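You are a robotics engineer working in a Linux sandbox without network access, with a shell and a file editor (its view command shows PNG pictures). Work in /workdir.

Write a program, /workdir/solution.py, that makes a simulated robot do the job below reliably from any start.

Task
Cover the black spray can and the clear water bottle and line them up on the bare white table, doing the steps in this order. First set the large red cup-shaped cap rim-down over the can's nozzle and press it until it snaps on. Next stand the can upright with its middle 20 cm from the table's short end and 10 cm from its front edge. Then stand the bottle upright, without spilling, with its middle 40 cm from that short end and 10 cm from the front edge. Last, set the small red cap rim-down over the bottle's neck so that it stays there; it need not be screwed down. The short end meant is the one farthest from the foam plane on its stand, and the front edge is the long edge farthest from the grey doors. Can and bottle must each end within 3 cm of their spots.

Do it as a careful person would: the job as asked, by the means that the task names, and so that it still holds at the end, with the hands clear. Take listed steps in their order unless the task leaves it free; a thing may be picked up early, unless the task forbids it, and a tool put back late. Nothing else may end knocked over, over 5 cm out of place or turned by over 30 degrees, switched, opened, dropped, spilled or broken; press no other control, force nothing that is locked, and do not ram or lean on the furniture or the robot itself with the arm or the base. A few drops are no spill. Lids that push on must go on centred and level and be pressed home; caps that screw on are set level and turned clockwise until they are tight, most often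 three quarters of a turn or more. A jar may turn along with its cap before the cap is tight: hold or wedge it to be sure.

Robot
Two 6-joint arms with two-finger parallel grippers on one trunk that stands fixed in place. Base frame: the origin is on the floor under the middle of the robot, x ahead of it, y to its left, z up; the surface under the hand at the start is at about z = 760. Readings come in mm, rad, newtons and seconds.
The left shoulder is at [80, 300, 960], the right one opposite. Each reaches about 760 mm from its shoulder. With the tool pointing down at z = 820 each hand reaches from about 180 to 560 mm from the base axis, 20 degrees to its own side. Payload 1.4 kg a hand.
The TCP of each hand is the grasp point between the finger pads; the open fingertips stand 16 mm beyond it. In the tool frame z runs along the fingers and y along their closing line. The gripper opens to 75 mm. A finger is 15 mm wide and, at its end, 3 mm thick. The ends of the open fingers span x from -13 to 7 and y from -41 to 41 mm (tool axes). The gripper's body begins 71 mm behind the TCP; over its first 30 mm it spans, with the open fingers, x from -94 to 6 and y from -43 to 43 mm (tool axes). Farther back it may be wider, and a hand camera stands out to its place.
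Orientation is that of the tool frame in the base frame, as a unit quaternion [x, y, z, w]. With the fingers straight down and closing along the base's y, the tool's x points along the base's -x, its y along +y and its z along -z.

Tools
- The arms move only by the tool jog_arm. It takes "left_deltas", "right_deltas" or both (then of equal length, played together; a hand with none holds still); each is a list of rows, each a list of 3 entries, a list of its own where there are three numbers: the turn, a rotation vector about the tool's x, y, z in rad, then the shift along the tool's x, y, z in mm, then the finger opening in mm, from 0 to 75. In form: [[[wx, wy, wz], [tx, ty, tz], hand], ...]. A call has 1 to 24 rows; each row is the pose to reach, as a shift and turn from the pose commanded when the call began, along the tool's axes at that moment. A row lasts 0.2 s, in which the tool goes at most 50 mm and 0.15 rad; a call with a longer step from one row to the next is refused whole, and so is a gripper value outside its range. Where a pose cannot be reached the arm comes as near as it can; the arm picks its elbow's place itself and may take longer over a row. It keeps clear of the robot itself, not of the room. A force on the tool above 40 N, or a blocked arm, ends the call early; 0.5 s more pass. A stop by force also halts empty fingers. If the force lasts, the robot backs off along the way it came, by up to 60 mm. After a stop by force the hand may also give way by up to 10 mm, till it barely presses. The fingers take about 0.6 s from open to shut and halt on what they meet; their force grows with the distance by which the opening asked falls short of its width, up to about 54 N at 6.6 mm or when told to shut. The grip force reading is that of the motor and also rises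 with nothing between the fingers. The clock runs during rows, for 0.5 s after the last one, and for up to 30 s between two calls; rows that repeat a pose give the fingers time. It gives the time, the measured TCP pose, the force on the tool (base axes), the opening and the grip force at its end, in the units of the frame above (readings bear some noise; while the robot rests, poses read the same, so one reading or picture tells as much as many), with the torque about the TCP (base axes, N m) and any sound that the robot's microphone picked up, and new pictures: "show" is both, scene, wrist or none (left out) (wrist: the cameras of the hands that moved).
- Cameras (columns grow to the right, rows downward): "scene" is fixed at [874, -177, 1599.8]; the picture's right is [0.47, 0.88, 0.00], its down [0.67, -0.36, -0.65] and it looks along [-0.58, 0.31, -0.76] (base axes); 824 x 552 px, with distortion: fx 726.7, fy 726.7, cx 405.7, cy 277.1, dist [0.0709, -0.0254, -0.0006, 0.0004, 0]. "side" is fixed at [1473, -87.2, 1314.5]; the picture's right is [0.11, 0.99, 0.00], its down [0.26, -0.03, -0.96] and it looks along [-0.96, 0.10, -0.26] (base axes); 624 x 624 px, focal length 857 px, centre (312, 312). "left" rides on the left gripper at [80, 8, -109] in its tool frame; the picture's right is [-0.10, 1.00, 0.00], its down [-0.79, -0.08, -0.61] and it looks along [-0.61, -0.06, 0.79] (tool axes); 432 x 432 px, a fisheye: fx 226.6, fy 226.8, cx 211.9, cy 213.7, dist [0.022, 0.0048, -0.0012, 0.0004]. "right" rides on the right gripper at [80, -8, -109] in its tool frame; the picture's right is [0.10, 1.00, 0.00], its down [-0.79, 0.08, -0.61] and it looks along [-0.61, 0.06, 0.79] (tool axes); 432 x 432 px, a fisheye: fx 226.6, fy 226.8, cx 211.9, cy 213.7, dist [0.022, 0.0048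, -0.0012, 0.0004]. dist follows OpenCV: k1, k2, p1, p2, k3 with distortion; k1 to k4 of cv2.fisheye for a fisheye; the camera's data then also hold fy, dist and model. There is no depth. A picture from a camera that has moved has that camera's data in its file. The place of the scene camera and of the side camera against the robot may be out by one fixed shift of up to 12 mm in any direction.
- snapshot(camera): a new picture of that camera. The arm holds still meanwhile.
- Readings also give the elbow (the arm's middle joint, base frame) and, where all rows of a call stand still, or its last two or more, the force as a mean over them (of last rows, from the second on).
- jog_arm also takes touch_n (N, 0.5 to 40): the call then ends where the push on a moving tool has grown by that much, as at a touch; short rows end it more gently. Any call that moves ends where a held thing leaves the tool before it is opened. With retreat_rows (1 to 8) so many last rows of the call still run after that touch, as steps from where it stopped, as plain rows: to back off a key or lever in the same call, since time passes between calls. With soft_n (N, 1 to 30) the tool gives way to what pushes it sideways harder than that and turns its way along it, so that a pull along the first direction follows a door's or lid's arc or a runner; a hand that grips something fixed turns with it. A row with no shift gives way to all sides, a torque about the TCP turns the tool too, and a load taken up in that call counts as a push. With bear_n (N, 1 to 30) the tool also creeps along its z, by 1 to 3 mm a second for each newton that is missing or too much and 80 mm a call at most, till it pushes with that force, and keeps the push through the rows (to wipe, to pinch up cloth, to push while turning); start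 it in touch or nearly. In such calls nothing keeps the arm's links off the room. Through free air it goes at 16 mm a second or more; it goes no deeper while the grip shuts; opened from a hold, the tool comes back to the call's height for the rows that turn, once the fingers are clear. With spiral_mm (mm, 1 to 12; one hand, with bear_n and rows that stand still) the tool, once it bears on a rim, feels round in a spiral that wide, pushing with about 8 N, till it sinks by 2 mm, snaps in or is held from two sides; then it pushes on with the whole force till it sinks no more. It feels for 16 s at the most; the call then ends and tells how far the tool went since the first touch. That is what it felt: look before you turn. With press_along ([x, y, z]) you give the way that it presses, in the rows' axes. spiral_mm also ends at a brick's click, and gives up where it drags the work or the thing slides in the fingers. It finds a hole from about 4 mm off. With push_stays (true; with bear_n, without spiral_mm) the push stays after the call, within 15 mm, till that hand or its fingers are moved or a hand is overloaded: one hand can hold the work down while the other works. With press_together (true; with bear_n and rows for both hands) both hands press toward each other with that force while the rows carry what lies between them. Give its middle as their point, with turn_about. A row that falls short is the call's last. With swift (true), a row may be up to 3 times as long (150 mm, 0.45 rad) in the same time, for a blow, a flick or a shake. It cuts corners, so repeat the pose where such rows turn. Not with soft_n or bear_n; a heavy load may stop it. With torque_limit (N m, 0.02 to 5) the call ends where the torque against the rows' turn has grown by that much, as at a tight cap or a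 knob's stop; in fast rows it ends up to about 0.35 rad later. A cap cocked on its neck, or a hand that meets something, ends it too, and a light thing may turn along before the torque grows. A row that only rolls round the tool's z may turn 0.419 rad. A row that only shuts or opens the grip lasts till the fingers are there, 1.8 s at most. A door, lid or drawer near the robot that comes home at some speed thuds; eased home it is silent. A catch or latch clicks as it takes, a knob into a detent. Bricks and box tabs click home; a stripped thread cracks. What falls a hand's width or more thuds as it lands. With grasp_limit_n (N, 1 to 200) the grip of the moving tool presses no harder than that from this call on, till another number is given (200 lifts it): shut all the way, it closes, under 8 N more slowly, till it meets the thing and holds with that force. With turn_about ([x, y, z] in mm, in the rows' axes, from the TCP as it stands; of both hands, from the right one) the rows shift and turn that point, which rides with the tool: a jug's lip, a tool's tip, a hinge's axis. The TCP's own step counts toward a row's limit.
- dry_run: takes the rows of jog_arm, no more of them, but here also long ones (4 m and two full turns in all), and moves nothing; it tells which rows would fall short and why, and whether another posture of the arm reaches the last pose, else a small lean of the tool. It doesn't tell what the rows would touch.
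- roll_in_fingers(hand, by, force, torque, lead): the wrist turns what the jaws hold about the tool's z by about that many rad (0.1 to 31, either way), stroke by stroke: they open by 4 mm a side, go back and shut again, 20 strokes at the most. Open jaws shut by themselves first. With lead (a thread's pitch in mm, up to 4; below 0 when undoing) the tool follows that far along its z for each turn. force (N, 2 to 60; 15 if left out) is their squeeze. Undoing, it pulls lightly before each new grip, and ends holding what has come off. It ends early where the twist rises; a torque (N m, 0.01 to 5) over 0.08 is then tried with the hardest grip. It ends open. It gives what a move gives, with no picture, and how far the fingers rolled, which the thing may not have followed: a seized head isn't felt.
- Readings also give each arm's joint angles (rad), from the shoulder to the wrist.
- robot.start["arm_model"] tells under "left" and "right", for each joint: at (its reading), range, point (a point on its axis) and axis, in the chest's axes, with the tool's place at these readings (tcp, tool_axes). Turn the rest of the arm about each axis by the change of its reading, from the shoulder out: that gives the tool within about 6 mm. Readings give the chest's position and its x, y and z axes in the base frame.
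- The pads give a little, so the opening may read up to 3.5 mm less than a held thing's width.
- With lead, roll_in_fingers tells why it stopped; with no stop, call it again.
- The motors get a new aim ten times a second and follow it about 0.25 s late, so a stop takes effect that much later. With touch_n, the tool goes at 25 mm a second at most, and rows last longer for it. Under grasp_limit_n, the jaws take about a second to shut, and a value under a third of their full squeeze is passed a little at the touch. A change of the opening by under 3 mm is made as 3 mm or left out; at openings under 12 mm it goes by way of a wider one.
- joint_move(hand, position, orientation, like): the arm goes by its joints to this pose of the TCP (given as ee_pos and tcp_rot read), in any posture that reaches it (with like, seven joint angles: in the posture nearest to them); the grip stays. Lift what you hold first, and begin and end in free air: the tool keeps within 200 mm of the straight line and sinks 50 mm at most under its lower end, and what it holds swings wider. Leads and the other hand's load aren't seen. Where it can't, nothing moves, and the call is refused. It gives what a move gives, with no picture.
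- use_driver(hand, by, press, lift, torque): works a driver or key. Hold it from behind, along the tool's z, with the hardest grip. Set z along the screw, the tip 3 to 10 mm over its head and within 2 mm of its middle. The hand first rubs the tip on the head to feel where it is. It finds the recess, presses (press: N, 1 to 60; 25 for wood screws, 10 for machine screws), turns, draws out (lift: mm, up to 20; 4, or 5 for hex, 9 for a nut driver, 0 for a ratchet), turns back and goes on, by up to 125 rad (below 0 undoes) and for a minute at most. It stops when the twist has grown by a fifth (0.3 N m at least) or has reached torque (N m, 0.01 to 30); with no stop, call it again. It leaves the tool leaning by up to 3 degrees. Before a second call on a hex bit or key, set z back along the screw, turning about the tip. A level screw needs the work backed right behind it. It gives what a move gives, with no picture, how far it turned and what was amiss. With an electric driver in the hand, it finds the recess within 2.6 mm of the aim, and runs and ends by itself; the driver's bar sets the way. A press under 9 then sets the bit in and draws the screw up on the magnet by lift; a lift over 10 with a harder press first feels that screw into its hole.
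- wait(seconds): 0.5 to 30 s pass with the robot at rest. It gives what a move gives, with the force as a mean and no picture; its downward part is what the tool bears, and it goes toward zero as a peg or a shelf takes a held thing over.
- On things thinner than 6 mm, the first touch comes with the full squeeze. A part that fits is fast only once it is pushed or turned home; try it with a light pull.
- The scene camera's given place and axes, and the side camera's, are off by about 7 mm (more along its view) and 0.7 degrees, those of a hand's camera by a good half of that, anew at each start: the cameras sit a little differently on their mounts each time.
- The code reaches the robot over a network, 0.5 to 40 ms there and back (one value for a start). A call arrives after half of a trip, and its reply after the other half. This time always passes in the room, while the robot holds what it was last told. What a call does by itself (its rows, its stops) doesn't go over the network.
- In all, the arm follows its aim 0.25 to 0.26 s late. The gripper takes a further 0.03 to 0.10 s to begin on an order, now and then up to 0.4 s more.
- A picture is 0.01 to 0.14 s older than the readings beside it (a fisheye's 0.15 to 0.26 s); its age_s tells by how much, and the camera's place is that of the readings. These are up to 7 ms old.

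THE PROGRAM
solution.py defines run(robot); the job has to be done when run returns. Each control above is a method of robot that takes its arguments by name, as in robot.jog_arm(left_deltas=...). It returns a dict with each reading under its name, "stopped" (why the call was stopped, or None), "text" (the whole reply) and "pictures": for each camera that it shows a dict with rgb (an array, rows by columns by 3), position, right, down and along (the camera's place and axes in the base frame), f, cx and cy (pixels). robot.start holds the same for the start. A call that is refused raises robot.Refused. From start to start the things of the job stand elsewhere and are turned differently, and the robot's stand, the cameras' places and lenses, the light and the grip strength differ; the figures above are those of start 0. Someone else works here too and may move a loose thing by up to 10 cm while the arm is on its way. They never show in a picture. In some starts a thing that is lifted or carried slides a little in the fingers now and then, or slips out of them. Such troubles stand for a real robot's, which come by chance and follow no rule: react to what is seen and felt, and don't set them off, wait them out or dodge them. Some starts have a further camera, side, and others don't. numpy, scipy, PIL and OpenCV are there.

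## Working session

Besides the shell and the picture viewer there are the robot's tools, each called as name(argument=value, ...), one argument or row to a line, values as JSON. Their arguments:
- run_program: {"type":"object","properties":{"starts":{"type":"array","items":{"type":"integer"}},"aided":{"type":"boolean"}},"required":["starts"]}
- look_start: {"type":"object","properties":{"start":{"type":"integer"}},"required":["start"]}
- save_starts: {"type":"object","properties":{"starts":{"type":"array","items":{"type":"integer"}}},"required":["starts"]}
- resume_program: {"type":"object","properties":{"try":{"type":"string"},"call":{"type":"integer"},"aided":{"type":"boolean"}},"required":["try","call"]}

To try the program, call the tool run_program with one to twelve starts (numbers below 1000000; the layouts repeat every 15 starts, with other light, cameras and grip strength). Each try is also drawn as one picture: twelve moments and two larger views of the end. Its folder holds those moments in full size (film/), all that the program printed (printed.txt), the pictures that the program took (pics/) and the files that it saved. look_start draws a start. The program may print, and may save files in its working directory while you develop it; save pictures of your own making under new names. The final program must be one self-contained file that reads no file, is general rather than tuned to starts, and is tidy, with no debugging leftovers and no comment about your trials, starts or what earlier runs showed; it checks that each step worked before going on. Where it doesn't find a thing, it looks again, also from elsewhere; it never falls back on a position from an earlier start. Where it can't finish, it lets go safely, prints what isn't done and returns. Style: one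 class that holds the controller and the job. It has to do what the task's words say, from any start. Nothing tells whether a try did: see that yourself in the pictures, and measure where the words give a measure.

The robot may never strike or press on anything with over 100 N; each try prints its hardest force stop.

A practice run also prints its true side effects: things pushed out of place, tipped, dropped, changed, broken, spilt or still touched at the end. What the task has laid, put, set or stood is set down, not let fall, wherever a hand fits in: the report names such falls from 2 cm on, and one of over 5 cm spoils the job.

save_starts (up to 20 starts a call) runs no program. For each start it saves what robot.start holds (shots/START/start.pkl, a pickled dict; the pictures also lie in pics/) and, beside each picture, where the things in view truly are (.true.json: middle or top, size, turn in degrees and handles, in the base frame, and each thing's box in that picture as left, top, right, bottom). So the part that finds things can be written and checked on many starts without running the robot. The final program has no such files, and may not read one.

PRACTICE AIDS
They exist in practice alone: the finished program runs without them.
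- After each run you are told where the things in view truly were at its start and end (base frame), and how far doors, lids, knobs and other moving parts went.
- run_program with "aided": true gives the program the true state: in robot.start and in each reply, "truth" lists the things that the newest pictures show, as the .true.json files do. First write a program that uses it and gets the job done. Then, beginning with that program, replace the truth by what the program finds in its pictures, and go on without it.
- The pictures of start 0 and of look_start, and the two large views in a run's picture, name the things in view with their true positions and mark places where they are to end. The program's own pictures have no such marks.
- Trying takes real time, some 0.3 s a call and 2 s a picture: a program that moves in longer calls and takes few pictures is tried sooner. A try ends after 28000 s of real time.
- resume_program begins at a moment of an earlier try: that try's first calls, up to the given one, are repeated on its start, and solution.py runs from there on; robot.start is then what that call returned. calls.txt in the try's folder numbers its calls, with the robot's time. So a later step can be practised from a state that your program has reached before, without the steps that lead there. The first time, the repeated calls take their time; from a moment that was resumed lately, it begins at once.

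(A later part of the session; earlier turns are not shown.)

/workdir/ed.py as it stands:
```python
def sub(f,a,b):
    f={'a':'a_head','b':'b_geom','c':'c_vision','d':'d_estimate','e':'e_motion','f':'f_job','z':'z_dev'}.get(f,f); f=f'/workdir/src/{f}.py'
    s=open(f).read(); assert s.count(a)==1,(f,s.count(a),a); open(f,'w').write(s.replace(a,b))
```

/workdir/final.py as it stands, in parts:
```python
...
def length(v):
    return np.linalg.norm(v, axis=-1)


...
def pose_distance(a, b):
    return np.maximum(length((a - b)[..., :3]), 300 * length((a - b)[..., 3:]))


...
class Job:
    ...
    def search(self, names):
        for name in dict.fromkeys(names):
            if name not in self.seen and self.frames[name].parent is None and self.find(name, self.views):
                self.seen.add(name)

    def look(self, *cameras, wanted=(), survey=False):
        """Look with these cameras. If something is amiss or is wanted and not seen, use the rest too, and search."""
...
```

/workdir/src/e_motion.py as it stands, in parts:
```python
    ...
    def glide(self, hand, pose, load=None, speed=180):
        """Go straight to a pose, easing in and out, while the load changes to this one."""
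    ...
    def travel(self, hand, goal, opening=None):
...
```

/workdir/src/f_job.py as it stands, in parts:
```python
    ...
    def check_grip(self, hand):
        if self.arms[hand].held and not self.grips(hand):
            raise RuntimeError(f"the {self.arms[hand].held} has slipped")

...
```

```bash
cd /workdir && cat src/e_motion.py
```

```text
    # ------------------------------------------------------------------------------------- moving

    def joints_for(self, hand, poses, load):
        """The joint readings at which the hand truly has these poses."""
        arm = self.arms[hand]
        base, base_axes, _ = self.frame(hand + " base")
        shift, turn = self.placement(hand)
        axes = tool_axes(poses) @ turn.T
        q = inverse(arm, (poses[..., :3] - axes @ shift - base) @ base_axes + arm.home, base_axes.T @ axes)
        return q - self.joint_errors(arm, q, load)

    def bearable(self, arm, q, load):
        """The load, cut down to what can be fed forward in this posture."""
        per_newton = compliance(arm, q)
        return np.clip(load, -MAX_OFFSET / per_newton, (MAX_OFFSET - LIFT - 4) / per_newton)

    def take_readings(self, reply):
        for hand, arm in self.arms.items():
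            before = as_pose(*arm.read)
            self.read_arm(hand, reply)
            self.let_wander(hand, pose_distance(as_pose(*arm.read), before))

    def take_charge(self, hand):
        """Command the pose that the hand has, so that the commanded pose is known."""
        arm = self.arms[hand]
        arm.command, arm.aim, arm.trim, arm.load = arm.read, arm.q, np.zeros(6), 0.0
        arm.pose = as_pose(*self.frame(hand)[:2])
        self.take_readings(self.robot.joint_move(hand=hand, position=arm.read[0].tolist(),
                                                 orientation=Rotation.from_matrix(arm.read[1]).as_quat().tolist()))

    def lead(self, hand):
        arm = self.arms[hand]
        return length(arm.command[0] - arm.read[0])

    def send(self, hand, commands, **options):
        """Play these joint commands, one a row, and let the arm come to rest. Returns what was heard.

        A stop that comes of a large load only takes the load off; any other is a trouble.
        """
        arm, heard = self.arms[hand], ""
        positions, axes, _, _ = forward(arm, np.vstack([commands, commands[-1], commands[-1]]))
        for first in range(0, len(positions), 24):
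            origin, origin_axes = arm.command
            part = list(zip(positions[first:first + 24], axes[first:first + 24]))
            rows = [[rotation_vector(origin_axes.T @ turn).tolist(), ((place - origin) @ origin_axes).tolist(), arm.opening]
                    for place, turn in part]
            try:
                reply = self.robot.jog_arm(**{hand + "_deltas": rows}, **options)
                arm.command, heard, trouble = part[-1], heard + str(reply.get("heard") or ""), reply["stopped"]
                self.take_readings(reply)
            except self.robot.Refused as refusal:
                trouble = refusal
            if trouble:
                strained = abs(arm.load) * compliance(arm, arm.aim) > STEADY_OFFSET - 15
                self.take_charge(hand)
                if strained and "blocked" in str(trouble):
                    break
                raise RuntimeError(f"{hand} arm: {trouble}")
        return heard

    def glide(self, hand, pose, load=None, speed=180):
        """Go straight to a pose, easing in and out, while the load changes to this one."""
        arm = self.arms[hand]
        load = arm.load if load is None else load
        start = self.joints_for(hand, arm.pose, arm.load)
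        span = max(pose_distance(pose, arm.pose) + 400 * np.abs(arm.aim - start).max(),
                   abs(load - arm.load) * compliance(arm, start))
        share = np.linspace(0, 1, int(1.5 * span / speed / ROW_TIME) + 2)[1:]
        share = share ** 2 * (3 - 2 * share)
        loads = arm.load + share * (load - arm.load)
        aims = self.joints_for(hand, arm.pose + share[:, None] * (pose - arm.pose), loads)
        aims += (1 - share[:, None]) * (arm.aim - start)
        if joint_room(arm, aims).min() < min(0, joint_room(arm, arm.aim)):
            raise RuntimeError(f"the {hand} arm cannot reach")
        trims = []
        for step in np.diff(aims, axis=0, prepend=[arm.aim]):
            # Friction holds each joint back, so its command leads it in the way that it goes.
            arm.trim = arm.trim + (np.sign(step) * FRICTION_LAG - arm.trim) * (1 - np.exp(-np.abs(step) / 0.03))
            trims.append(arm.trim)
        loads = self.bearable(arm, aims, loads)
        arm.pose, arm.aim, arm.load = pose, aims[-1], float(loads[-1])
        return self.send(hand, aims + trims + loads[:, None] * levers(arm, aims) / STIFFNESS)

    def set_fingers(self, hand, opening, **options):
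        arm = self.arms[hand]
        arm.opening = opening
        self.send(hand, (arm.aim + arm.trim + arm.load * levers(arm, arm.aim) / STIFFNESS)[None], **options)

    def felt_load(self, hand):
        """The downward force on the hand, going by how far the joints trail their commands."""
        arm = self.arms[hand]
        torques, per_newton = STIFFNESS * (arm.aim - arm.q), levers(arm, arm.q)
        weights = per_newton / (STIFFNESS * FRICTION_LAG) ** 2
        return arm.load + (weights @ torques) / (weights @ per_newton)

    def settle(self, hand, pose, tolerance, speed=120, weight=0.0):
        """Go to a pose, bearing about this weight, and correct until the hand is there. Returns how far off it stays."""
        arm = self.arms[hand]
        self.glide(hand, pose, arm.load or weight, speed)
        for _ in range(7):
            miss = length(self.foot(hand) - pose[:3])
            if miss < tolerance or self.lead(hand) + miss > STEADY_OFFSET or weight and not arm.load:
                break
            load = max(self.felt_load(hand), 0) if weight else arm.load
            left_over = arm.aim - arm.q - (load - arm.load) * levers(arm, arm.q) / STIFFNESS
            arm.trim = np.clip(arm.trim + 0.7 * left_over, -4 * FRICTION_LAG, 4 * FRICTION_LAG)
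            self.glide(hand, pose, load, speed)
        return length(self.foot(hand) - pose[:3])

    # ----------------------------------------------------------------------------------- planning

    def corner(self):
        """The table's corner, and the ways from it along the short end and along the front edge."""
        (front, front_axes, _), (end, end_axes, _) = (self.frame(name) for name in EDGES)
        inward = -np.array([front_axes[:2, 0], end_axes[:2, 0]])
        return np.linalg.solve(inward, [inward[0] @ front[:2], inward[1] @ end[:2]]), np.linalg.inv(inward).T

    def on_table(self, from_front, from_end):
        corner, ways = self.corner()
        return np.r_[corner + from_front * ways[0] + from_end * ways[1], TABLE_Z]

    def gaps(self, hand, poses, opening, layout, held=None, touching=()):
        """The room (mm) round the arm at each pose. Fingers and a held thing may meet what is `touching`."""
        arm, axes = self.arms[hand], tool_axes(poses)
        centres, radii = arm_spheres(arm, inverse(arm, poses[..., :3], axes), opening)
        x, y, z = np.moveaxis(centres, -1, 0)
        in_hand = slice(0, FINGER_COUNT + len(HAND_SPHERES))
        end = self.foot("short end")[1]
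        gaps = [(z - radii - TABLE_Z)[..., FINGER_COUNT:] * 2, end + WORK_AREA[0] - y - radii,
                np.maximum(y - end - WORK_AREA[1], z - TABLE_Z - 160) - radii,
                (np.maximum(x - BEAM_FRONT, z - BEAM_TOP) - radii)[..., in_hand], np.hypot(x, y) - MAST_RADIUS - radii,
                length(centres[..., in_hand.stop - 1, None, :] - centres[..., -4:, :]) - 80]
        for name, foot in layout.items():
            for radius, top in self.things[name].body:
                aside, above = np.hypot(x - foot[0], y - foot[1]) - radius, z - foot[2] - top
                gap = np.hypot(aside.clip(0), above.clip(0)) + np.maximum(aside, above).clip(max=0) - radii
                gaps.append(gap[..., FINGER_COUNT if name in touching else 0:])
                if held and name not in touching:
                    depth, height = self.things[held].grip
                    low = poses[..., :3] + depth * axes[..., 2] - height * UP
                    aside = length((low - foot)[..., :2]) - radius - self.things[held].body[0][0]
                    gaps.append(np.maximum(aside, low[..., 2] - foot[2] - top)[..., None])
        other = self.arms[other_hand(hand)]
        others, other_radii = arm_spheres(other, inverse(other, other.pose[:3], tool_axes(other.pose)), other.width)
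        gaps.append((length(centres[..., None, :] - others[::2]) - other_radii[::2] - 15).min(-1) - radii)
        return np.concatenate(gaps, -1).min(-1)

    def reaches(self, hand, poses, load, room=0.05):
        arm = self.arms[hand]
        q = self.joints_for(hand, poses, load)
        loaded = q + self.bearable(arm, q, load)[..., None] * levers(arm, q) / STIFFNESS
        return np.minimum(joint_room(arm, q), joint_room(arm, loaded) + room / 2) > room

    def bearing(self, hand, position):
        offset = position - self.arms[hand].base
        return np.arctan2(offset[..., 1], offset[..., 0])

    def route(self, hand, start, goal, opening, layout, held=None, level=False):
        """Poses that lead to the goal with room to spare, or None. A level route keeps its height."""
        vias = []
        if level:
            moves = list(product(range(-160, 161, 80), range(-160, 161, 80), [0]))
        else:
            moves = list(product((0, -80, -160), [0], (60, 130, 200, 270, 330)))
        for share, move in product((0, 0.5, 1), moves):
            via = start + share * (goal - start)
            via[:3] += move
            via[3] += self.bearing(hand, via[:3]) - np.dot([1 - share, share], self.bearing(hand, np.array([start, goal])[:, :3]))
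            vias.append(via)
        nodes = np.array([start, goal, *[via for via in vias if via[2] < TABLE_Z + 400]])
        load = self.things[held].weight if held else 0.0
        room = self.gaps(hand, nodes, opening, layout, held)
        usable = (room > 12) & self.reaches(hand, nodes, load) | (np.arange(len(nodes)) < 2)
        nodes, least = nodes[usable], np.minimum(room[usable] - 2, 10)
        cost = 1.3 * pose_distance(nodes[:, None], nodes) + 60
        checked = set()
        while True:
            total, previous = dijkstra(cost, indices=0, return_predecessors=True)
            if total[1] > 1e5:
                return None
            path = [1]
            while path[0] != 0:
                path.insert(0, previous[path[0]])
            legs = [leg for leg in zip(path, path[1:]) if leg not in checked]
            if not legs:
                return nodes[path[1:]]
            for i, j in legs:
                span = pose_distance(nodes[i], nodes[j])
                line = np.linspace(nodes[i], nodes[j], int(span / 14) + 3)
                room = self.gaps(hand, line, opening, layout, held)
                passable = room.min() > min(least[i], least[j]) and self.reaches(hand, line[1:], load, 0.015).all()
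                cost[i, j] = cost[j, i] = span * np.mean(1.3 + (45 / room.clip(6)) ** 2) + 60 if passable else 1e6
                checked |= {(i, j), (j, i)}

    def travel(self, hand, goal, opening=None):
        arm = self.arms[hand]
        arm.opening = arm.opening if opening is None else opening
        route = self.route(hand, arm.pose, goal, arm.width if arm.held else max(arm.width, arm.opening), self.layout(), arm.held)
        if route is None:
            raise RuntimeError(f"no free way for the {hand} hand")
        for pose in route:
            self.glide(hand, pose, speed=130 if arm.held else 190)
            self.check_grip(hand)

    def park(self, hand, pitch=REST_VIEW[0], inward=REST_VIEW[1]):
        """Bring a hand up over the table's front, where its camera has a view of the work."""
        turn = -inward * DEG if hand == "left" else inward * DEG
        place = self.arms[hand].base[:2] + 250 * np.array([np.cos(turn), np.sin(turn)])
        pose = np.r_[place, TABLE_Z + 330, turn, 0, pitch * DEG]
        if pose_distance(self.arms[hand].pose, pose) > 1:
            self.travel(hand, pose)

    def rate_holds(self, hand, name, foot, layout, load, rise, support=None):
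        """Poses, by pitch and heading, that hold a thing standing at this place, and what each one costs."""
        thing = self.things[name]
        lowest, best, highest = thing.pitches
        pitch, swing = np.meshgrid(np.arange(lowest, highest + 1, 5), np.arange(-60, 61, 15), indexing="ij")
        poses = np.zeros(pitch.shape + (6,))
        poses[..., :3], poses[..., 3], poses[..., 5] = foot + thing.grip[1] * UP, self.bearing(hand, foot) + swing * DEG, pitch * DEG
        poses = backed_off(poses, thing.grip[0])
        way_in = np.array([backed_off(poses, distance) for distance in (0, APPROACH / 2, APPROACH)])
        way_up = np.array([poses, raised(poses, rise)])
        others = {other: place for other, place in layout.items() if other != name}
        room = np.minimum(self.gaps(hand, way_in, thing.opening, {**others, name: foot}, None, (name, support)).min(0),
                          self.gaps(hand, way_up, thing.widths[1], others, name, (support,)).min(0) + 4)
        arm = self.arms[hand]
        q = self.joints_for(hand, poses, load)
        strain = abs(load) * compliance(arm, q) / MAX_OFFSET
        usable = ((room > 8) & (strain < (1 if load < 0 else 1.3)) & self.reaches(hand, way_in, 0.0).all(0)
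                  & self.reaches(hand, poses, load) & self.reaches(hand, way_up[1], thing.weight))
        cost = ((20 / room.clip(5)) ** 2 + (swing / 40) ** 2 + ((pitch - best) / 25) ** 2 + 2 * strain ** 2
                + (0.1 / joint_room(arm, q).clip(0.02)) ** 2)
        return poses, np.where(usable, cost, np.inf)

    def plan(self, name, layout, goal, load, rise, support=None):
        """The hand and the poses with which to take a thing and to put it at the goal, or None."""
        thing, options = self.things[name], []
        for hand in HANDS:
            picks, pick_costs = self.rate_holds(hand, name, layout[name], layout, thing.weight, LIFT)
            puts, put_costs = self.rate_holds(hand, name, goal, layout, load, rise, support)
            for row, (i, j) in enumerate(zip(pick_costs.argmin(1), put_costs.argmin(1))):
                options.append(Bag(name=name, hand=hand, pick=picks[row, i], put=puts[row, j], start=layout[name], goal=goal,
                                   cost=pick_costs[row, i] + put_costs[row, j]))
        others = {other: place for other, place in layout.items() if other != name}
        for option in sorted(options, key=lambda option: option.cost)[:5]:
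            if np.isfinite(option.cost) and (support or self.route(option.hand, raised(option.pick, LIFT), raised(option.put, LIFT),
                                                                   thing.widths[1], others, name, name in SPOTS) is not None):
                return option
        return None

    def plan_move(self, name, layout, goal):
        return self.plan(name, layout, goal, self.things[name].weight, LIFT)

    def plan_big_cap(self, layout):
        return self.plan("big cap", layout, layout["can"] + BIG_CAP_SEAT * UP, -PRESS, CAN_TOP - BIG_CAP_SEAT + 25, "can")

    def plan_can(self, layout):
        return self.plan_move("can", layout, self.on_table(*SPOTS["can"]))

    def plan_bottle(self, layout):
        """The bottle on its spot must leave room to take the small cap."""
        goal = self.on_table(*SPOTS["bottle"])
        then = Bag(cost=0) if self.bottle_is_capped() else self.plan_small_cap({**layout, "bottle": goal})
        plan = then and self.plan_move("bottle", layout, goal)
        if plan:
            plan.cost += then.cost
        return plan

    def plan_small_cap(self, layout):
        return self.plan("small cap", layout, layout["bottle"] + SMALL_CAP_SEAT * UP, -2.0, BOTTLE_TOP - SMALL_CAP_SEAT + 25, "bottle")

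    def clutter(self, foot):
        """The sharpest step in brightness that the latest pictures show on the table round a place."""
        points = foot + np.array(list(product(range(-48, 49, 4), range(-48, 49, 4), [0])))
        steps = [0.0]
        for view in self.views:
            pixels, visible = project(view, points)
            if visible.all() and self.in_sight(view, None, foot, points).all():
                patch = sample(view.layers["light"], pixels.reshape(25, 25, 2))
                steps.append(np.abs(patch - cv2.GaussianBlur(patch, (0, 0), 2)).max() / view.white)
        return max(steps)

    def spare_places(self, name):
        """Bare places on the table that are none of the job's spots, the nearest and roomiest first."""
        layout, spots = self.layout(), [self.on_table(*spot) for spot in SPOTS.values()]
        places = [self.on_table(a, b) for a, b in product(range(70, 400, 45), range(80, 760, 45))]

        def cost(place):
            room = min(length((place - foot)[:2]) for other, foot in layout.items() if other != name)
            reach = min(length((place - arm.base)[:2]) for arm in self.arms.values())
            return (0.3 * length((place - self.foot(name))[:2]) - min(room, 170) + abs(reach - 390)
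                    + 2000 * max(self.clutter(place) - 0.04, 0))

        return sorted((place for place in places if self.is_vacant(name, place, 30) and place[0] > BEAM_FRONT + 70
                       and min(length(place - spot) for spot in spots) > 85), key=cost)
```

```bash
cd /workdir && cat src/f_job.py src/z_dev.py build.sh
```

```text
    # ----------------------------------------------------------------------------------- handling

    def grips(self, hand):
        """Whether the fingers are on the held thing, and its weight is felt where it should hang."""
        arm = self.arms[hand]
        thing = self.things[arm.held]
        should_hang = thing.weight > 0 and self.foot(arm.held)[2] > TABLE_Z + 6
        return (thing.widths[0] <= arm.width <= thing.widths[1]
                and not (should_hang and self.felt_load(hand) < 0.4 * thing.weight))

    def check_grip(self, hand):
        if self.arms[hand].held and not self.grips(hand):
            raise RuntimeError(f"the {self.arms[hand].held} has slipped")

    def watch(self, name, *cameras):
        """Look with these cameras, and with all of them if these do not show the thing."""
        self.look(*cameras, wanted=[name])
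        if name not in self.seen:
            raise RuntimeError(f"the {name} is not to be seen")

    def pick(self, plan):
        name, hand, thing = plan.name, plan.hand, self.things[plan.name]
        pose = plan.pick.copy()
        self.travel(hand, backed_off(pose, APPROACH), thing.opening)
        for distance in (APPROACH / 2, 0, 0):
            self.watch(name, hand)
            pose[:2] = plan.pick[:2] + (self.foot(name) - plan.start)[:2]
            way = np.linspace(self.arms[hand].pose, backed_off(pose, distance), 4)
            if length(pose - plan.pick) > 15 or self.gaps(hand, way, thing.opening, self.layout(), None, (name,)).min() < 2:
                raise RuntimeError(f"the {name} or its neighbour has moved")
            self.settle(hand, backed_off(pose, distance), 1.5, 70)
        self.set_fingers(hand, 0, grasp_limit_n=thing.squeeze)
        self.arms[hand].held = name
        self.set_place(name, hand, *self.frame(name)[:2], pose_sigma((2.5, 2.5, 1.5), 1))
        self.check_grip(hand)

    def upright_pose(self, hand, foot, heading):
        """The pose in which the held thing stands upright with its foot here, or as nearly so as can be reached."""
        arm = self.arms[hand]
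        place, axes = self.placement(arm.held)
        x, y, z = TOOL_DOWN @ axes[:, 2]
        upright = np.array([np.arcsin(y), np.arctan2(x, z)])
        for share in (1, 0.6, 0.3, 0):
            pose = np.r_[foot, heading, arm.pose[4:] + share * (upright - arm.pose[4:])]
            pose[:3] -= tool_axes(pose) @ place
            if self.reaches(hand, pose, arm.load, 0.02):
                break
        return pose

    def hold_at(self, hand, foot, heading, tolerance, speed=60):
        """Bring the held thing upright to a place."""
        weight = self.things[self.arms[hand].held].weight
        self.settle(hand, self.upright_pose(hand, foot, heading), tolerance, speed, weight)
        self.check_grip(hand)

    def release(self, hand, height):
        """Let go of a thing that rests at this height, and draw back."""
        arm = self.arms[hand]
        name, foot = arm.held, self.foot(arm.held)
        self.set_fingers(hand, self.things[name].opening)
        arm.held = None
        self.set_place(name, None, np.r_[foot[:2], height], np.eye(3),
                       pose_sigma((4, 4, 0.3), 0.05) if height == TABLE_Z else pose_sigma(3, 2))
        self.glide(hand, backed_off(arm.pose, APPROACH), speed=80)

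    def put_down(self, hand, foot, heading):
        name = self.arms[hand].held
        if self.foot(name)[2] > TABLE_Z + 10:
            self.hold_at(hand, foot + 10 * UP, heading, 3)
            self.look(hand)
        if self.foot(name)[2] > TABLE_Z + 3:
            self.hold_at(hand, foot + 2.5 * UP, heading, 2)
        self.glide(hand, self.upright_pose(hand, foot - 1.5 * UP, heading), 0.0, 50)
        if self.foot(name)[2] > TABLE_Z + 2.5:
            self.settle(hand, self.arms[hand].pose, 2.5, 50)
        self.release(hand, TABLE_Z)
        self.watch(name, hand)

    def move_thing(self, plan):
        """Carry a thing upright and low over the table to the plan's goal, and stand it there."""
        name, hand, thing, arm = plan.name, plan.hand, self.things[plan.name], self.arms[plan.hand]
        self.pick(plan)
        foot, heading = np.r_[self.foot(name)[:2], TABLE_Z + LIFT], plan.pick[3]
        self.hold_at(hand, foot, heading, 4)
        for _ in range(12):
            self.look(hand, "scene")
            if length((foot - plan.goal)[:2]) < 3:
                break
            start, goal = plan.pick.copy(), raised(plan.put, LIFT)
            start[:3], start[3] = foot + thing.grip[1] * UP, heading
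            start = backed_off(start, thing.grip[0])
            route = self.route(hand, start, goal, arm.width, self.layout(), name, name in SPOTS)
            if route is None:
                raise RuntimeError(f"no free way for the {name}")
            via = start + (route[0] - start) / np.ceil(pose_distance(route[0], start) / 150)
            for pose in np.linspace(start, via, int(pose_distance(start, via) / thing.stride) + 2)[1:]:
                foot, heading = backed_off(pose, -thing.grip[0])[:3] - thing.grip[1] * UP, pose[3]
                self.hold_at(hand, foot, heading, 6, 90)
        if not self.is_vacant(name, plan.goal, 5):
            raise RuntimeError(f"the place for the {name} is taken")
        self.put_down(hand, plan.goal, heading)

    def take_easiest_way(self, planner, action, movable):
        """Act on the planner's plan, unless it is easier once one of these things stands at a spare place."""
        layout = self.layout()
        plan = planner(layout)
        least, move = plan.cost if plan else np.inf, None
        for name, effort in movable.items():
            if least < effort + 1 or layout[name][2] > TABLE_Z + 30:
                continue
            for place in self.spare_places(name)[:16]:
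                then = planner({**layout, name: place})
                first = then and then.cost + effort < least and self.plan_move(name, layout, place)
                if first:
                    least, move = then.cost + effort, first
        if move:
            self.move_thing(move)
        elif plan:
            action(plan)
        else:
            raise RuntimeError("there is no way to reach it")

    # ----------------------------------------------------------------------------------- the steps

    def bring_over(self, plan, support, height):
        """Take a cap and hold it over the thing that it goes on, its rim at this height."""
        hand = plan.hand
        self.pick(plan)
        self.glide(hand, raised(self.arms[hand].pose, LIFT), speed=60)
        self.watch(plan.name, hand, "scene")
        self.follow(plan, support, height + 10)

    def follow(self, plan, support, height):
        hand = plan.hand
        for _ in range(3):
            foot = self.foot(support)
            if length((foot - plan.goal)[:2]) > 15:
                raise RuntimeError(f"the {support} has moved")
            self.travel(hand, self.upright_pose(hand, foot + height * UP, plan.put[3]))
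            self.watch(support, hand)
            if length(self.foot(support) - foot) < 8:
                return

    def cap_can(self, plan):
        hand, heading, arm = plan.hand, plan.put[3], self.arms[plan.hand]
        self.bring_over(plan, "can", CAN_TOP + 12)
        for height, tolerance in ((CAN_TOP + 5, 2), (BIG_CAP_SEAT + 18, 1.5), (BIG_CAP_SEAT + 6, 1)):
            foot = self.foot("can")
            self.hold_at(hand, foot + height * UP, heading, tolerance)
            self.watch("can", hand)
            if length(self.foot("can") - foot) > 8:
                raise RuntimeError("the can has moved")
        self.hold_at(hand, self.foot("can") + (BIG_CAP_SEAT + 4) * UP, heading, 1)
        pose, heard = self.upright_pose(hand, self.foot("can") + BIG_CAP_SEAT * UP, heading), ""
        for force in (3, 7, 11, 14, 17, 20, 24):
            heard = self.glide(hand, pose, -force, 60)
            if "snap" in heard or length((self.foot(hand) - pose[:3])[:2]) > 7:
                break
        self.glide(hand, pose, 0.0, 80)
        if "snap" not in heard:
            self.glide(hand, pose, 3.0, 60)
            if self.foot(hand)[2] > pose[2] + 7:
                raise RuntimeError("the big cap comes off under a light pull")
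            self.glide(hand, pose, 0.0, 60)
        self.release(hand, TABLE_Z + BIG_CAP_SEAT)
        self.things["can"] = CAPPED_CAN
        del self.things["big cap"]
        self.loosen("can", self.slack("can"))

    def place_observer(self, hand, target, first_eye):
        """Put this hand's camera where it sees the target from another side than the first eye does."""
        options = np.array(list(product(range(-120, 121, 10), (190, 240, 300), (50, 100), (45, 55, 65), (-25, 0, 25))))
        azimuth, distance, above = options[:, 0] * DEG, options[:, 1], options[:, 2]
        ways = np.stack([np.cos(azimuth), np.sin(azimuth), 0 * azimuth], 1)
        poses = np.c_[target - distance[:, None] * ways + above[:, None] * UP, azimuth + options[:, 4] * DEG, 0 * azimuth, options[:, 3] * DEG]
        poses[:, :3] -= tool_axes(poses) @ self.placement(hand + " camera")[0]
        swing = poses[:, 3] - self.bearing(hand, poses[:, :3])
        cost = (3 * (ways @ unit((target - first_eye) * [1, 1, 0])) ** 2 + distance / 150 + swing ** 2 + (options[:, 4] / 50) ** 2
                - np.minimum(np.arctan2(above, distance) / DEG + options[:, 3] - 52, 22) / 10)
        usable = self.reaches(hand, poses, 0.0, 0.1)
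        poses, cost = poses[usable], cost[usable]
        poses = poses[np.argsort(cost)[:400]]
        poses = poses[self.gaps(hand, poses, 75, self.layout()) > 35]
        if len(poses):
            self.travel(hand, poses[0], 75)

    def neck_offset(self, hand):
        """The turns of shoulder, wrist pitch and wrist yaw that bring the small cap's rim onto the bottle's mouth,
        and by how much the rim misses the mouth if the shoulder alone lowers it."""
        bottle, bottle_axes, _ = self.frame("bottle")
        rim, _, jacobian = self.frame("small cap")
        per_joint = jacobian[:3, self.arms[hand].offsets[[1, 3, 4]]]
        offset = bottle + BOTTLE_TOP * bottle_axes[:, 2] - rim
        return np.linalg.solve(per_joint, offset), length(offset - per_joint[:, 0] * offset[2] / per_joint[2, 0]), -offset[2]

    def nudge(self, hand, turns):
        """Change the commands of single joints; the others stay where friction holds them."""
        arm = self.arms[hand]
        command = arm.aim + arm.trim + turns
        self.send(hand, command[None])
        arm.aim, arm.trim, arm.pose = arm.q, command - arm.q, as_pose(*self.frame(hand)[:2])
        self.check_grip(hand)

    def centre_over_neck(self, hand):
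        arm = self.arms[hand]
        self.nudge(hand, np.zeros(6))
        for tolerance in np.linspace(0.4, 0.85, 16):
            turns, miss, _ = self.neck_offset(hand)
            if miss < tolerance:
                break
            change = np.zeros(6)
            for joint, turn in zip((3, 4), turns[1:]):
                if abs(turn) > 0.0014:
                    lead = arm.trim[joint] * np.sign(turn)
                    change[joint] = np.sign(turn) * max(abs(turn) + 0.003 - lead, 0.0015)
            self.nudge(hand, change)

    def lower_by_shoulder(self, hand, height):
        """Lower the small cap's rim towards this height over the bottle's mouth."""
        arm = self.arms[hand]
        most = max(arm.trim[1], 0.01) + 0.012
        for _ in range(5):
            drop = self.neck_offset(hand)[2] - height
            if drop < 0.8 or arm.trim[1] > most:
                break
            turn = drop / 1000 / -levers(arm, arm.q)[1]
            self.nudge(hand, np.eye(6)[1] * (turn + max(0.007 - arm.trim[1], 0)))

    def cap_bottle(self, plan):
        hand, heading, arm = plan.hand, plan.put[3], self.arms[plan.hand]
        self.bring_over(plan, "bottle", BOTTLE_TOP + 12)
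        self.place_observer(other_hand(hand), self.foot("bottle") + BOTTLE_TOP * UP, self.foot(hand + " camera"))
        self.watch("bottle", *self.cameras)
        for _ in range(6):
            if length((self.foot("bottle") - plan.goal)[:2]) > 15:
                raise RuntimeError("the bottle has moved")
            self.hold_at(hand, self.foot("bottle") + (BOTTLE_TOP + 9) * UP, heading, 2)
            self.nudge(hand, np.zeros(6))
            self.lower_by_shoulder(hand, 4)
            for tolerance in (0.6, 0.7, 0.8, 0.9):
                self.centre_over_neck(hand)
                self.watch("small cap", *HANDS)
                if self.neck_offset(hand)[1] < tolerance:
                    break
            self.lower_by_shoulder(hand, -5)
            self.loosen("bottle", pose_sigma(0.1, 0.3))
            self.watch("small cap", *HANDS)
            if self.neck_offset(hand)[2] < -2:
                break
        else:
            raise RuntimeError("the small cap does not go over the neck")
        seat = self.foot("bottle") + SMALL_CAP_SEAT * UP
        self.hold_at(hand, seat + 3 * UP, heading, 1.5, 30)
        self.glide(hand, self.upright_pose(hand, seat, heading), -1.5, 30)
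        self.glide(hand, arm.pose, 0.0, 30)
        self.release(hand, seat[2])
        self.set_place("bottle", None, np.r_[seat[:2], TABLE_Z], np.eye(3), pose_sigma((3, 3, 0.3), 0.05))
        self.watch("small cap", *HANDS)

    # -------------------------------------------------------------------------------- the whole job

    def bottle_is_capped(self):
        cap, axes, _ = self.frame("small cap")
        return length(cap - self.foot("bottle") - SMALL_CAP_SEAT * UP) < 6 and axes[2, 2] > np.cos(8 * DEG)

    def open_steps(self):
        """The steps that are still to be done, in their order."""
        def stands(name):
            return length(self.foot(name) - self.on_table(*SPOTS[name])) < 18

        steps = [("press the big cap onto the can", "big cap" not in self.things, self.plan_big_cap, self.cap_can,
                  {"can": 4, "big cap": 4, "small cap": 6, "bottle": 12}),
                 ("stand the can on its spot", stands("can"), self.plan_can, self.move_thing,
                  {"can": 5, "small cap": 5, "bottle": 12}),
                 ("stand the bottle on its spot", stands("bottle"), self.plan_bottle, self.move_thing,
                  {"small cap": 2.3, "bottle": 12}),
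                 ("set the small cap on the bottle", self.bottle_is_capped(), self.plan_small_cap, self.cap_bottle,
                  {"small cap": 3})]
        return {text: way for text, done, *way in steps if not done}

    def survey(self, names):
        """Look at the table, from other poses too, until all of these have been seen. Returns those that have not."""
        for (pitch, inward), hand in [(REST_VIEW, HANDS[0]), *product(OTHER_VIEWS, HANDS)]:
            self.park(hand, pitch, inward)
            self.look(wanted=names, survey=any(name in EDGES for name in names))
            self.park(hand)
            names = [name for name in names if name not in self.seen]
            if not names:
                break
        return names

    def clear_hands(self):
        """Set down what a hand still holds, and bring both hands to rest."""
        for hand, arm in self.arms.items():
            if arm.held and self.grips(hand):
                name, foot = arm.held, self.foot(arm.held)
                if foot[2] > TABLE_Z + 30:
                    self.glide(hand, raised(arm.pose, 45), 0.0, 60)
                    self.park(other_hand(hand))
                    layout = self.layout()
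                    for foot in self.spare_places(name):
                        poses, costs = self.rate_holds(hand, name, foot, layout, 0.0, 30)
                        row = np.abs(poses[:, 0, 5] - arm.pose[5]).argmin()
                        if costs[row].min() < 8:
                            self.travel(hand, raised(poses[row, costs[row].argmin()], 30))
                            break
                self.put_down(hand, np.r_[foot[:2], TABLE_Z], arm.pose[3])
            elif arm.held:
                self.glide(hand, as_pose(*self.frame(hand)[:2]), 0.0)
                self.release(hand, TABLE_Z)
                self.look()
        for hand in HANDS:
            self.park(hand)

    def run(self):
        self.search(self.study(self.robot.start["pictures"], survey=True))
        for hand in HANDS:
            self.take_charge(hand)
        steps, last_round = None, 14
        for round_number in range(last_round + 3):
            try:
                self.clear_hands()
                unseen = self.survey([*self.things, *EDGES] if steps is None else list(self.things))
                if unseen:
                    print("Not found:", ", ".join(sorted(unseen)))
                    break
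                steps = self.open_steps()
                if not steps or round_number >= last_round:
                    break
                self.take_easiest_way(*next(iter(steps.values())))
            except (RuntimeError, self.robot.Refused) as trouble:
                print("Starting this step again:", trouble)
        print("Nothing is done." if steps is None else "Not done: " + "; ".join(steps) if steps else "Done.")


def run(robot):
    Job(robot).run()


import pickle, time, traceback
np.set_printoptions(precision=1, suppress=True, linewidth=200)
class Spy:
    def __init__(s, robot):
        s.r = robot; s.start = robot.start; s.Refused = robot.Refused; s.n = 0; s.log = [('start', {}, robot.start)]; s.T = {}; s.t = 0; s.note(robot.start); s.npic=0
    def note(s, r):
        s.t = r.get('t', s.t)
        for t in r.get('truth') or []:
            n = {'spray can': 'can', 'water bottle': 'bottle'}.get(t['name'], t['name'])
            if n == 'lid': n = 'big cap' if t['size'][0] > 50 else 'small cap'
            s.T[n] = dict(t, n=s.n)
    def __getattr__(s, name):
        def call(**k):
            if s.n > LIMIT: raise KeyboardInterrupt
            s.n += 1; r = getattr(s.r, name)(**k); s.log.append((name, k, r)); s.note(r); s.npic+=len(r.get('pictures') or {})
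            if r.get('heard') or r.get('stopped'): dbg('HEARD/STOP', r.get('heard'), r.get('stopped'))
            return r
        return call
LIMIT = 420; LOG = []; SPY = []; SNAPS = []
def dbg(*a):
    LOG.append(f'{SPY[0].n:3d} {SPY[0].t:5.0f} ' + ' '.join(f'{x:.2f}' if isinstance(x, float) else str(x) for x in a))
def wrap(name, after=None, before=None):
    f = getattr(Job, name)
    def g(self, *a, **k):
        if before: before(self, *a, **k)
        r = f(self, *a, **k)
        if after: after(self, r, *a, **k)
        return r
    setattr(Job, name, g)
def P(p): return np.r_[p[:3], p[3:] / DEG].round()
def studied(j, r, pictures, survey=False):
    o = []
    for n in j.things:
        if n not in j.located: o.append(n + ' NONE'); continue
        p, R, _ = j.frame(n); T = SPY[0].T.get(n); s = n[:3] + ('' if n in j.seen else '?')
        if j.frames[n].parent or p[2] > 770: s += f'<z{p[2]-760:.1f} t{np.degrees(np.arccos(min(R[2,2],1))):.1f}>'
        if T and T['n'] > SPY[0].n - 5:
            e = p + R[:, 2] * (THINGS[n].body[-1][1] / 2) - T['centre']
            if length(e) > 1.8 or j.frames[n].parent: s += str(e)
            if T['tilt']: s += f"T{T['tilt']}"
        o.append(s)
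    dbg('  look', '+'.join(p[:2] for p in pictures), *o)
    SNAPS.append((SPY[0].n, list(pictures), pickle.dumps({k: v for k, v in vars(j).items() if k not in ('robot', 'views')})))
wrap('study', studied)
wrap('pick', lambda j, r, p: dbg('picked w', j.arms[p.hand].width, 'miss', j.foot(p.hand) - j.arms[p.hand].pose[:3]),
     lambda j, p: dbg('PICK', p.name, p.hand, P(p.pick), '->', P(p.put), 'cost', float(p.cost)))
wrap('settle', lambda j, r, h, p, tol, *a, **k: dbg('  settle', P(p), 'miss', float(r), 'load', j.arms[h].load) if r > tol or j.arms[h].load else None)
wrap('release', None, lambda j, h, z: dbg('RELEASE', j.arms[h].held, j.foot(j.arms[h].held), 'felt', float(j.felt_load(h))))
wrap('find', lambda j, r, n, v: dbg('  find', n, r, j.foot(n)))
wrap('place_observer', lambda j, r, h, *a: dbg('observer', P(j.arms[h].pose)))
wrap('centre_over_neck', lambda j, r, h: dbg('  centred', *map(float, j.neck_offset(h)[1:])))
wrap('lower_by_shoulder', lambda j, r, h, z: dbg('  lowered', z, *map(float, j.neck_offset(h)[1:])), lambda j, h, z: dbg('  lowering', z, *map(float, j.neck_offset(h)[1:])))
wrap('glide', lambda j, r, h, p, load=None, speed=0: dbg('  press', j.arms[h].load, 'off', j.foot(h) - p[:3]) if j.arms[h].load < -.5 else None)
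_print = print
def print(*a):
    dbg('>>', *a); _print(*a)
def run(robot):
    spy = Spy(robot); SPY.append(spy); t = time.process_time()
    try: (globals().get('experiment') or Job.run)(Job(spy))
    except Exception: print(traceback.format_exc()[-900:])
    except KeyboardInterrupt: print('LIMIT')
    dbg('cpu', time.process_time() - t, 'pics', spy.npic)
    open('log.txt', 'w').write('\n'.join(LOG) + '\n'); pickle.dump((spy.log, SNAPS), open('log.pkl', 'wb'))
cd /workdir; cat src/[a-f]_*.py > final.py; cp final.py solution.py
[ "$1" = dev ] && cat src/z_dev.py $2 >> solution.py
python -m py_compile solution.py
```

```bash
cd /workdir && cat lg.sh; sh lg.sh 019_start218903 | cut -c1-170 | head -120
```

```text
# short view of logs: drops plain looks and settles
for d in "$@"; do echo "== $d"; grep -vE '^ +0 +0   find|  settle|  lowering|  centred' runs/$d/log.txt | awk '!/  look/ || /T([2-9]|[1-9][0-9])/ || /NONE/' | cut -c1-150; done
== 019_start218903
  0     0   look sc+ri+le+si big cap NONE small cap NONE can NONE bottle NONE
  8    10 PICK can left [659. 142. 890. -15.   0.  60.] -> [380.  -8. 890. -44.   0.  60.] cost 3.50
 25    35 picked w 64.80 miss [-0.6  0.1 -0.5]
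 48    58 RELEASE can [379.6  -8.9 760.4] felt 0.10
 56    66 PICK big cap left [507. 207. 797. -12.   0.  20.] -> [379.  -8. 944. -44.   0.  20.] cost 1.79
 65    78 picked w 58.80 miss [ 3.7 -1.7  0.1]
108   120   press -3.00 off [-0.8  0.6  1.2]
109   121   press -7.00 off [-0.6  0.5  1. ]
110   122   press -11.00 off [-0.9  0.4  1.2]
111   124 HEARD/STOP snap None
111   124   press -14.00 off [-0.7 -0.   0.2]
112   126 RELEASE big cap [379.2  -7.7 906.9] felt 0.21
119   132 PICK can left [378.  -6. 938. -44.   0.  30.] -> [410.  97. 938. -30.   0.  30.] cost 1.10
134   150 picked w 63.90 miss [ 1.1 -0.2 -0.3]
148   163 RELEASE can [407.9  97.8 759.8] felt 0.72
159   170 PICK small cap right [ 466. -184.  781.   16.    0.   30.] -> [ 467. -323.  781.   -3.    0.   30.] cost 0.36
170   188 picked w 33.60 miss [2.9 2.2 1.3]
182   199 RELEASE small cap [ 472.  -324.   760.2] felt -0.07
190   206 PICK bottle right [682. -59. 996.  21.   0.  65.] -> [ 411. -103.  995.   29.    0.   65.] cost 4.09
203   226 picked w 27.90 miss [0.5 0.2 1.7]
216   242 RELEASE bottle [ 407.4 -104.2  759. ] felt 0.57
224   249 PICK small cap right [ 468. -324.  781.   -3.    0.   30.] -> [ 403. -108. 1009.   29.    0.   30.] cost 0.42
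236   265 picked w 33.60 miss [-0.3 -0.3 -1. ]
243   278 observer [ 346.  -15. 1079.  -60.   -0.   65.]
251   282   lowered 4 0.84 2.22
273   303   lowered -5 0.72 -5.89
277   306   press -1.50 off [ 0.1  0.5 -0.9]
278   307 RELEASE small cap [ 406.3 -104.7  986.9] felt 0.58
288   316 >> Done.
288   316 cpu 28.62 pics 106
```

```bash
cd /workdir && for d in runs/018_* runs/019_*; do echo "$d $(tail -1 $d/log.txt) $(grep -c PICK $d/log.txt) $(grep '>>' $d/log.txt | cut -c1-90 | tr '\n' '|')"; done
```

```text
runs/018_start100 244   269 cpu 24.91 pics 92 5 244   269 >> Done.|
runs/018_start10010 265   297 cpu 24.96 pics 98 6 106   129 >> Starting this step again: left arm: stopped in row 5 (left hand): the held th|265   297 >> Done.|
runs/018_start101 241   266 cpu 23.65 pics 102 6 241   266 >> Done.|
runs/018_start102 194   214 cpu 17.19 pics 80 5 194   214 >> Done.|
runs/018_start103 193   222 cpu 12.08 pics 67 4 193   222 >> Done.|
runs/018_start104 190   209 cpu 13.12 pics 70 4 190   209 >> Done.|
runs/018_start105 214   237 cpu 19.13 pics 87 5 214   237 >> Done.|
runs/018_start106 226   251 cpu 13.57 pics 83 4 226   251 >> Done.|
runs/018_start107 173   194 cpu 11.95 pics 63 4 173   194 >> Done.|
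runs/018_start108 208   237 cpu 18.81 pics 84 5 208   237 >> Done.|
runs/018_start109 233   270 cpu 22.33 pics 85 5 233   270 >> Done.|
runs/018_start5005 289   319 cpu 28.21 pics 102 6 166   193 >> Starting this step again: right arm: stopped in row 9 (right hand): the held |289   319 >> Done.|
runs/019_start125477 197   220 cpu 11.77 pics 64 4 197   220 >> Done.|
runs/019_start218903 288   316 cpu 28.62 pics 106 6 288   316 >> Done.|
runs/019_start315002 168   185 cpu 12.17 pics 65 4 168   185 >> Done.|
runs/019_start362858 275   313 cpu 28.40 pics 101 6 275   313 >> Done.|
runs/019_start470095 236   269 cpu 25.52 pics 84 5 236   269 >> Done.|
runs/019_start47710 224   260 cpu 25.08 pics 82 5 224   260 >> Done.|
runs/019_start556781 309   333 cpu 26.47 pics 114 7 111   131 >> Starting this step again: the can has slipped|309   333 >> Done.|
runs/019_start592646 255   286 cpu 22.95 pics 95 6 255   286 >> Done.|
runs/019_start689120 275   293 cpu 26.66 pics 123 7 107   126 >> Starting this step again: the can has slipped|138   153 >> Starting this step again: the can has slipped|275   293 >> Done.|
runs/019_start734512 201   222 cpu 19.00 pics 82 5 201   222 >> Done.|
runs/019_start843369 186   204 cpu 12.18 pics 69 4 186   204 >> Done.|
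runs/019_start901234 213   247 cpu 22.69 pics 85 5 213   247 >> Done.|
```

```bash
cd /workdir && cat ed.py && cat > /tmp/e1.py <<'EOF'
from ed import sub
sub('a', '''APPROACH = 70.0  # the length of the straight way into a grip
''', '''APPROACH = 70.0  # the length of the straight way into a grip
STRIDE = 110.0  # how far a hand goes towards the things between two looks at them
''')
sub('d', '''        """Look with these cameras. If something is amiss or is wanted and not seen, use the rest too, and search."""
''', '''        """Look with these cameras. If something is amiss or is wanted and not seen, use the rest too, and search.

        Returns the things that have left their places and are nowhere to be seen.
        """
''')
sub('d', '''            self.search([*amiss, *wanted])
''', '''            self.search([*amiss, *wanted])
        return [name for name in amiss if name not in self.seen]

    def check_places(self, places, *cameras, tolerance=15):
        """Look whether these things still stand at these places."""
        gone = self.look(*cameras)
        for name, foot in places.items():
            if name in gone or length((self.foot(name) - foot)[:2]) > tolerance:
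                raise RuntimeError(f"the {name} has moved")
''')
sub('e', '''    def travel(self, hand, goal, opening=None):
        arm = self.arms[hand]
        arm.opening = arm.opening if opening is None else opening
        route = self.route(hand, arm.pose, goal, arm.width if arm.held else max(arm.width, arm.opening), self.layout(), arm.held)
        if route is None:
            raise RuntimeError(f"no free way for the {hand} hand")
        for pose in route:
            self.glide(hand, pose, speed=130 if arm.held else 190)
            self.check_grip(hand)
''', '''    def travel(self, hand, goal, opening=None, watchful=True):
        """Go to a pose by a free way; if watchful, in strides between which the table is looked at."""
        arm, layout = self.arms[hand], self.layout()
        arm.opening = arm.opening if opening is None else opening
        route = self.route(hand, arm.pose, goal, max(arm.width, arm.opening), layout, arm.held)
        if route is None:
            raise RuntimeError(f"no free way for the {hand} hand")
        for end in route:
            for pose in strides(arm.pose, end, STRIDE if watchful else np.inf):
                self.glide(hand, pose, speed=130 if arm.held else 190)
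                self.check_grip(hand)
                if watchful:
                    self.check_places(layout, hand, "scene")
''')
sub('e', '''            self.travel(hand, pose)
''', '''            self.travel(hand, pose, watchful=False)
''')
sub('b', '''def pose_sigma(''', '''def strides(start, end, longest):
    return np.linspace(start, end, int(pose_distance(start, end) / longest) + 2)[1:]


def pose_sigma(''')
EOF
python /tmp/e1.py && grep -n "opening" src/f_job.py
```

```text
def sub(f,a,b):
    f={'a':'a_head','b':'b_geom','c':'c_vision','d':'d_estimate','e':'e_motion','f':'f_job','z':'z_dev'}.get(f,f); f=f'/workdir/src/{f}.py'
    s=open(f).read(); assert s.count(a)==1,(f,s.count(a),a); open(f,'w').write(s.replace(a,b))
25:        self.travel(hand, backed_off(pose, APPROACH), thing.opening)
30:            if length(pose - plan.pick) > 15 or self.gaps(hand, way, thing.opening, self.layout(), None, (name,)).min() < 2:
61:        self.set_fingers(hand, self.things[name].opening)
```

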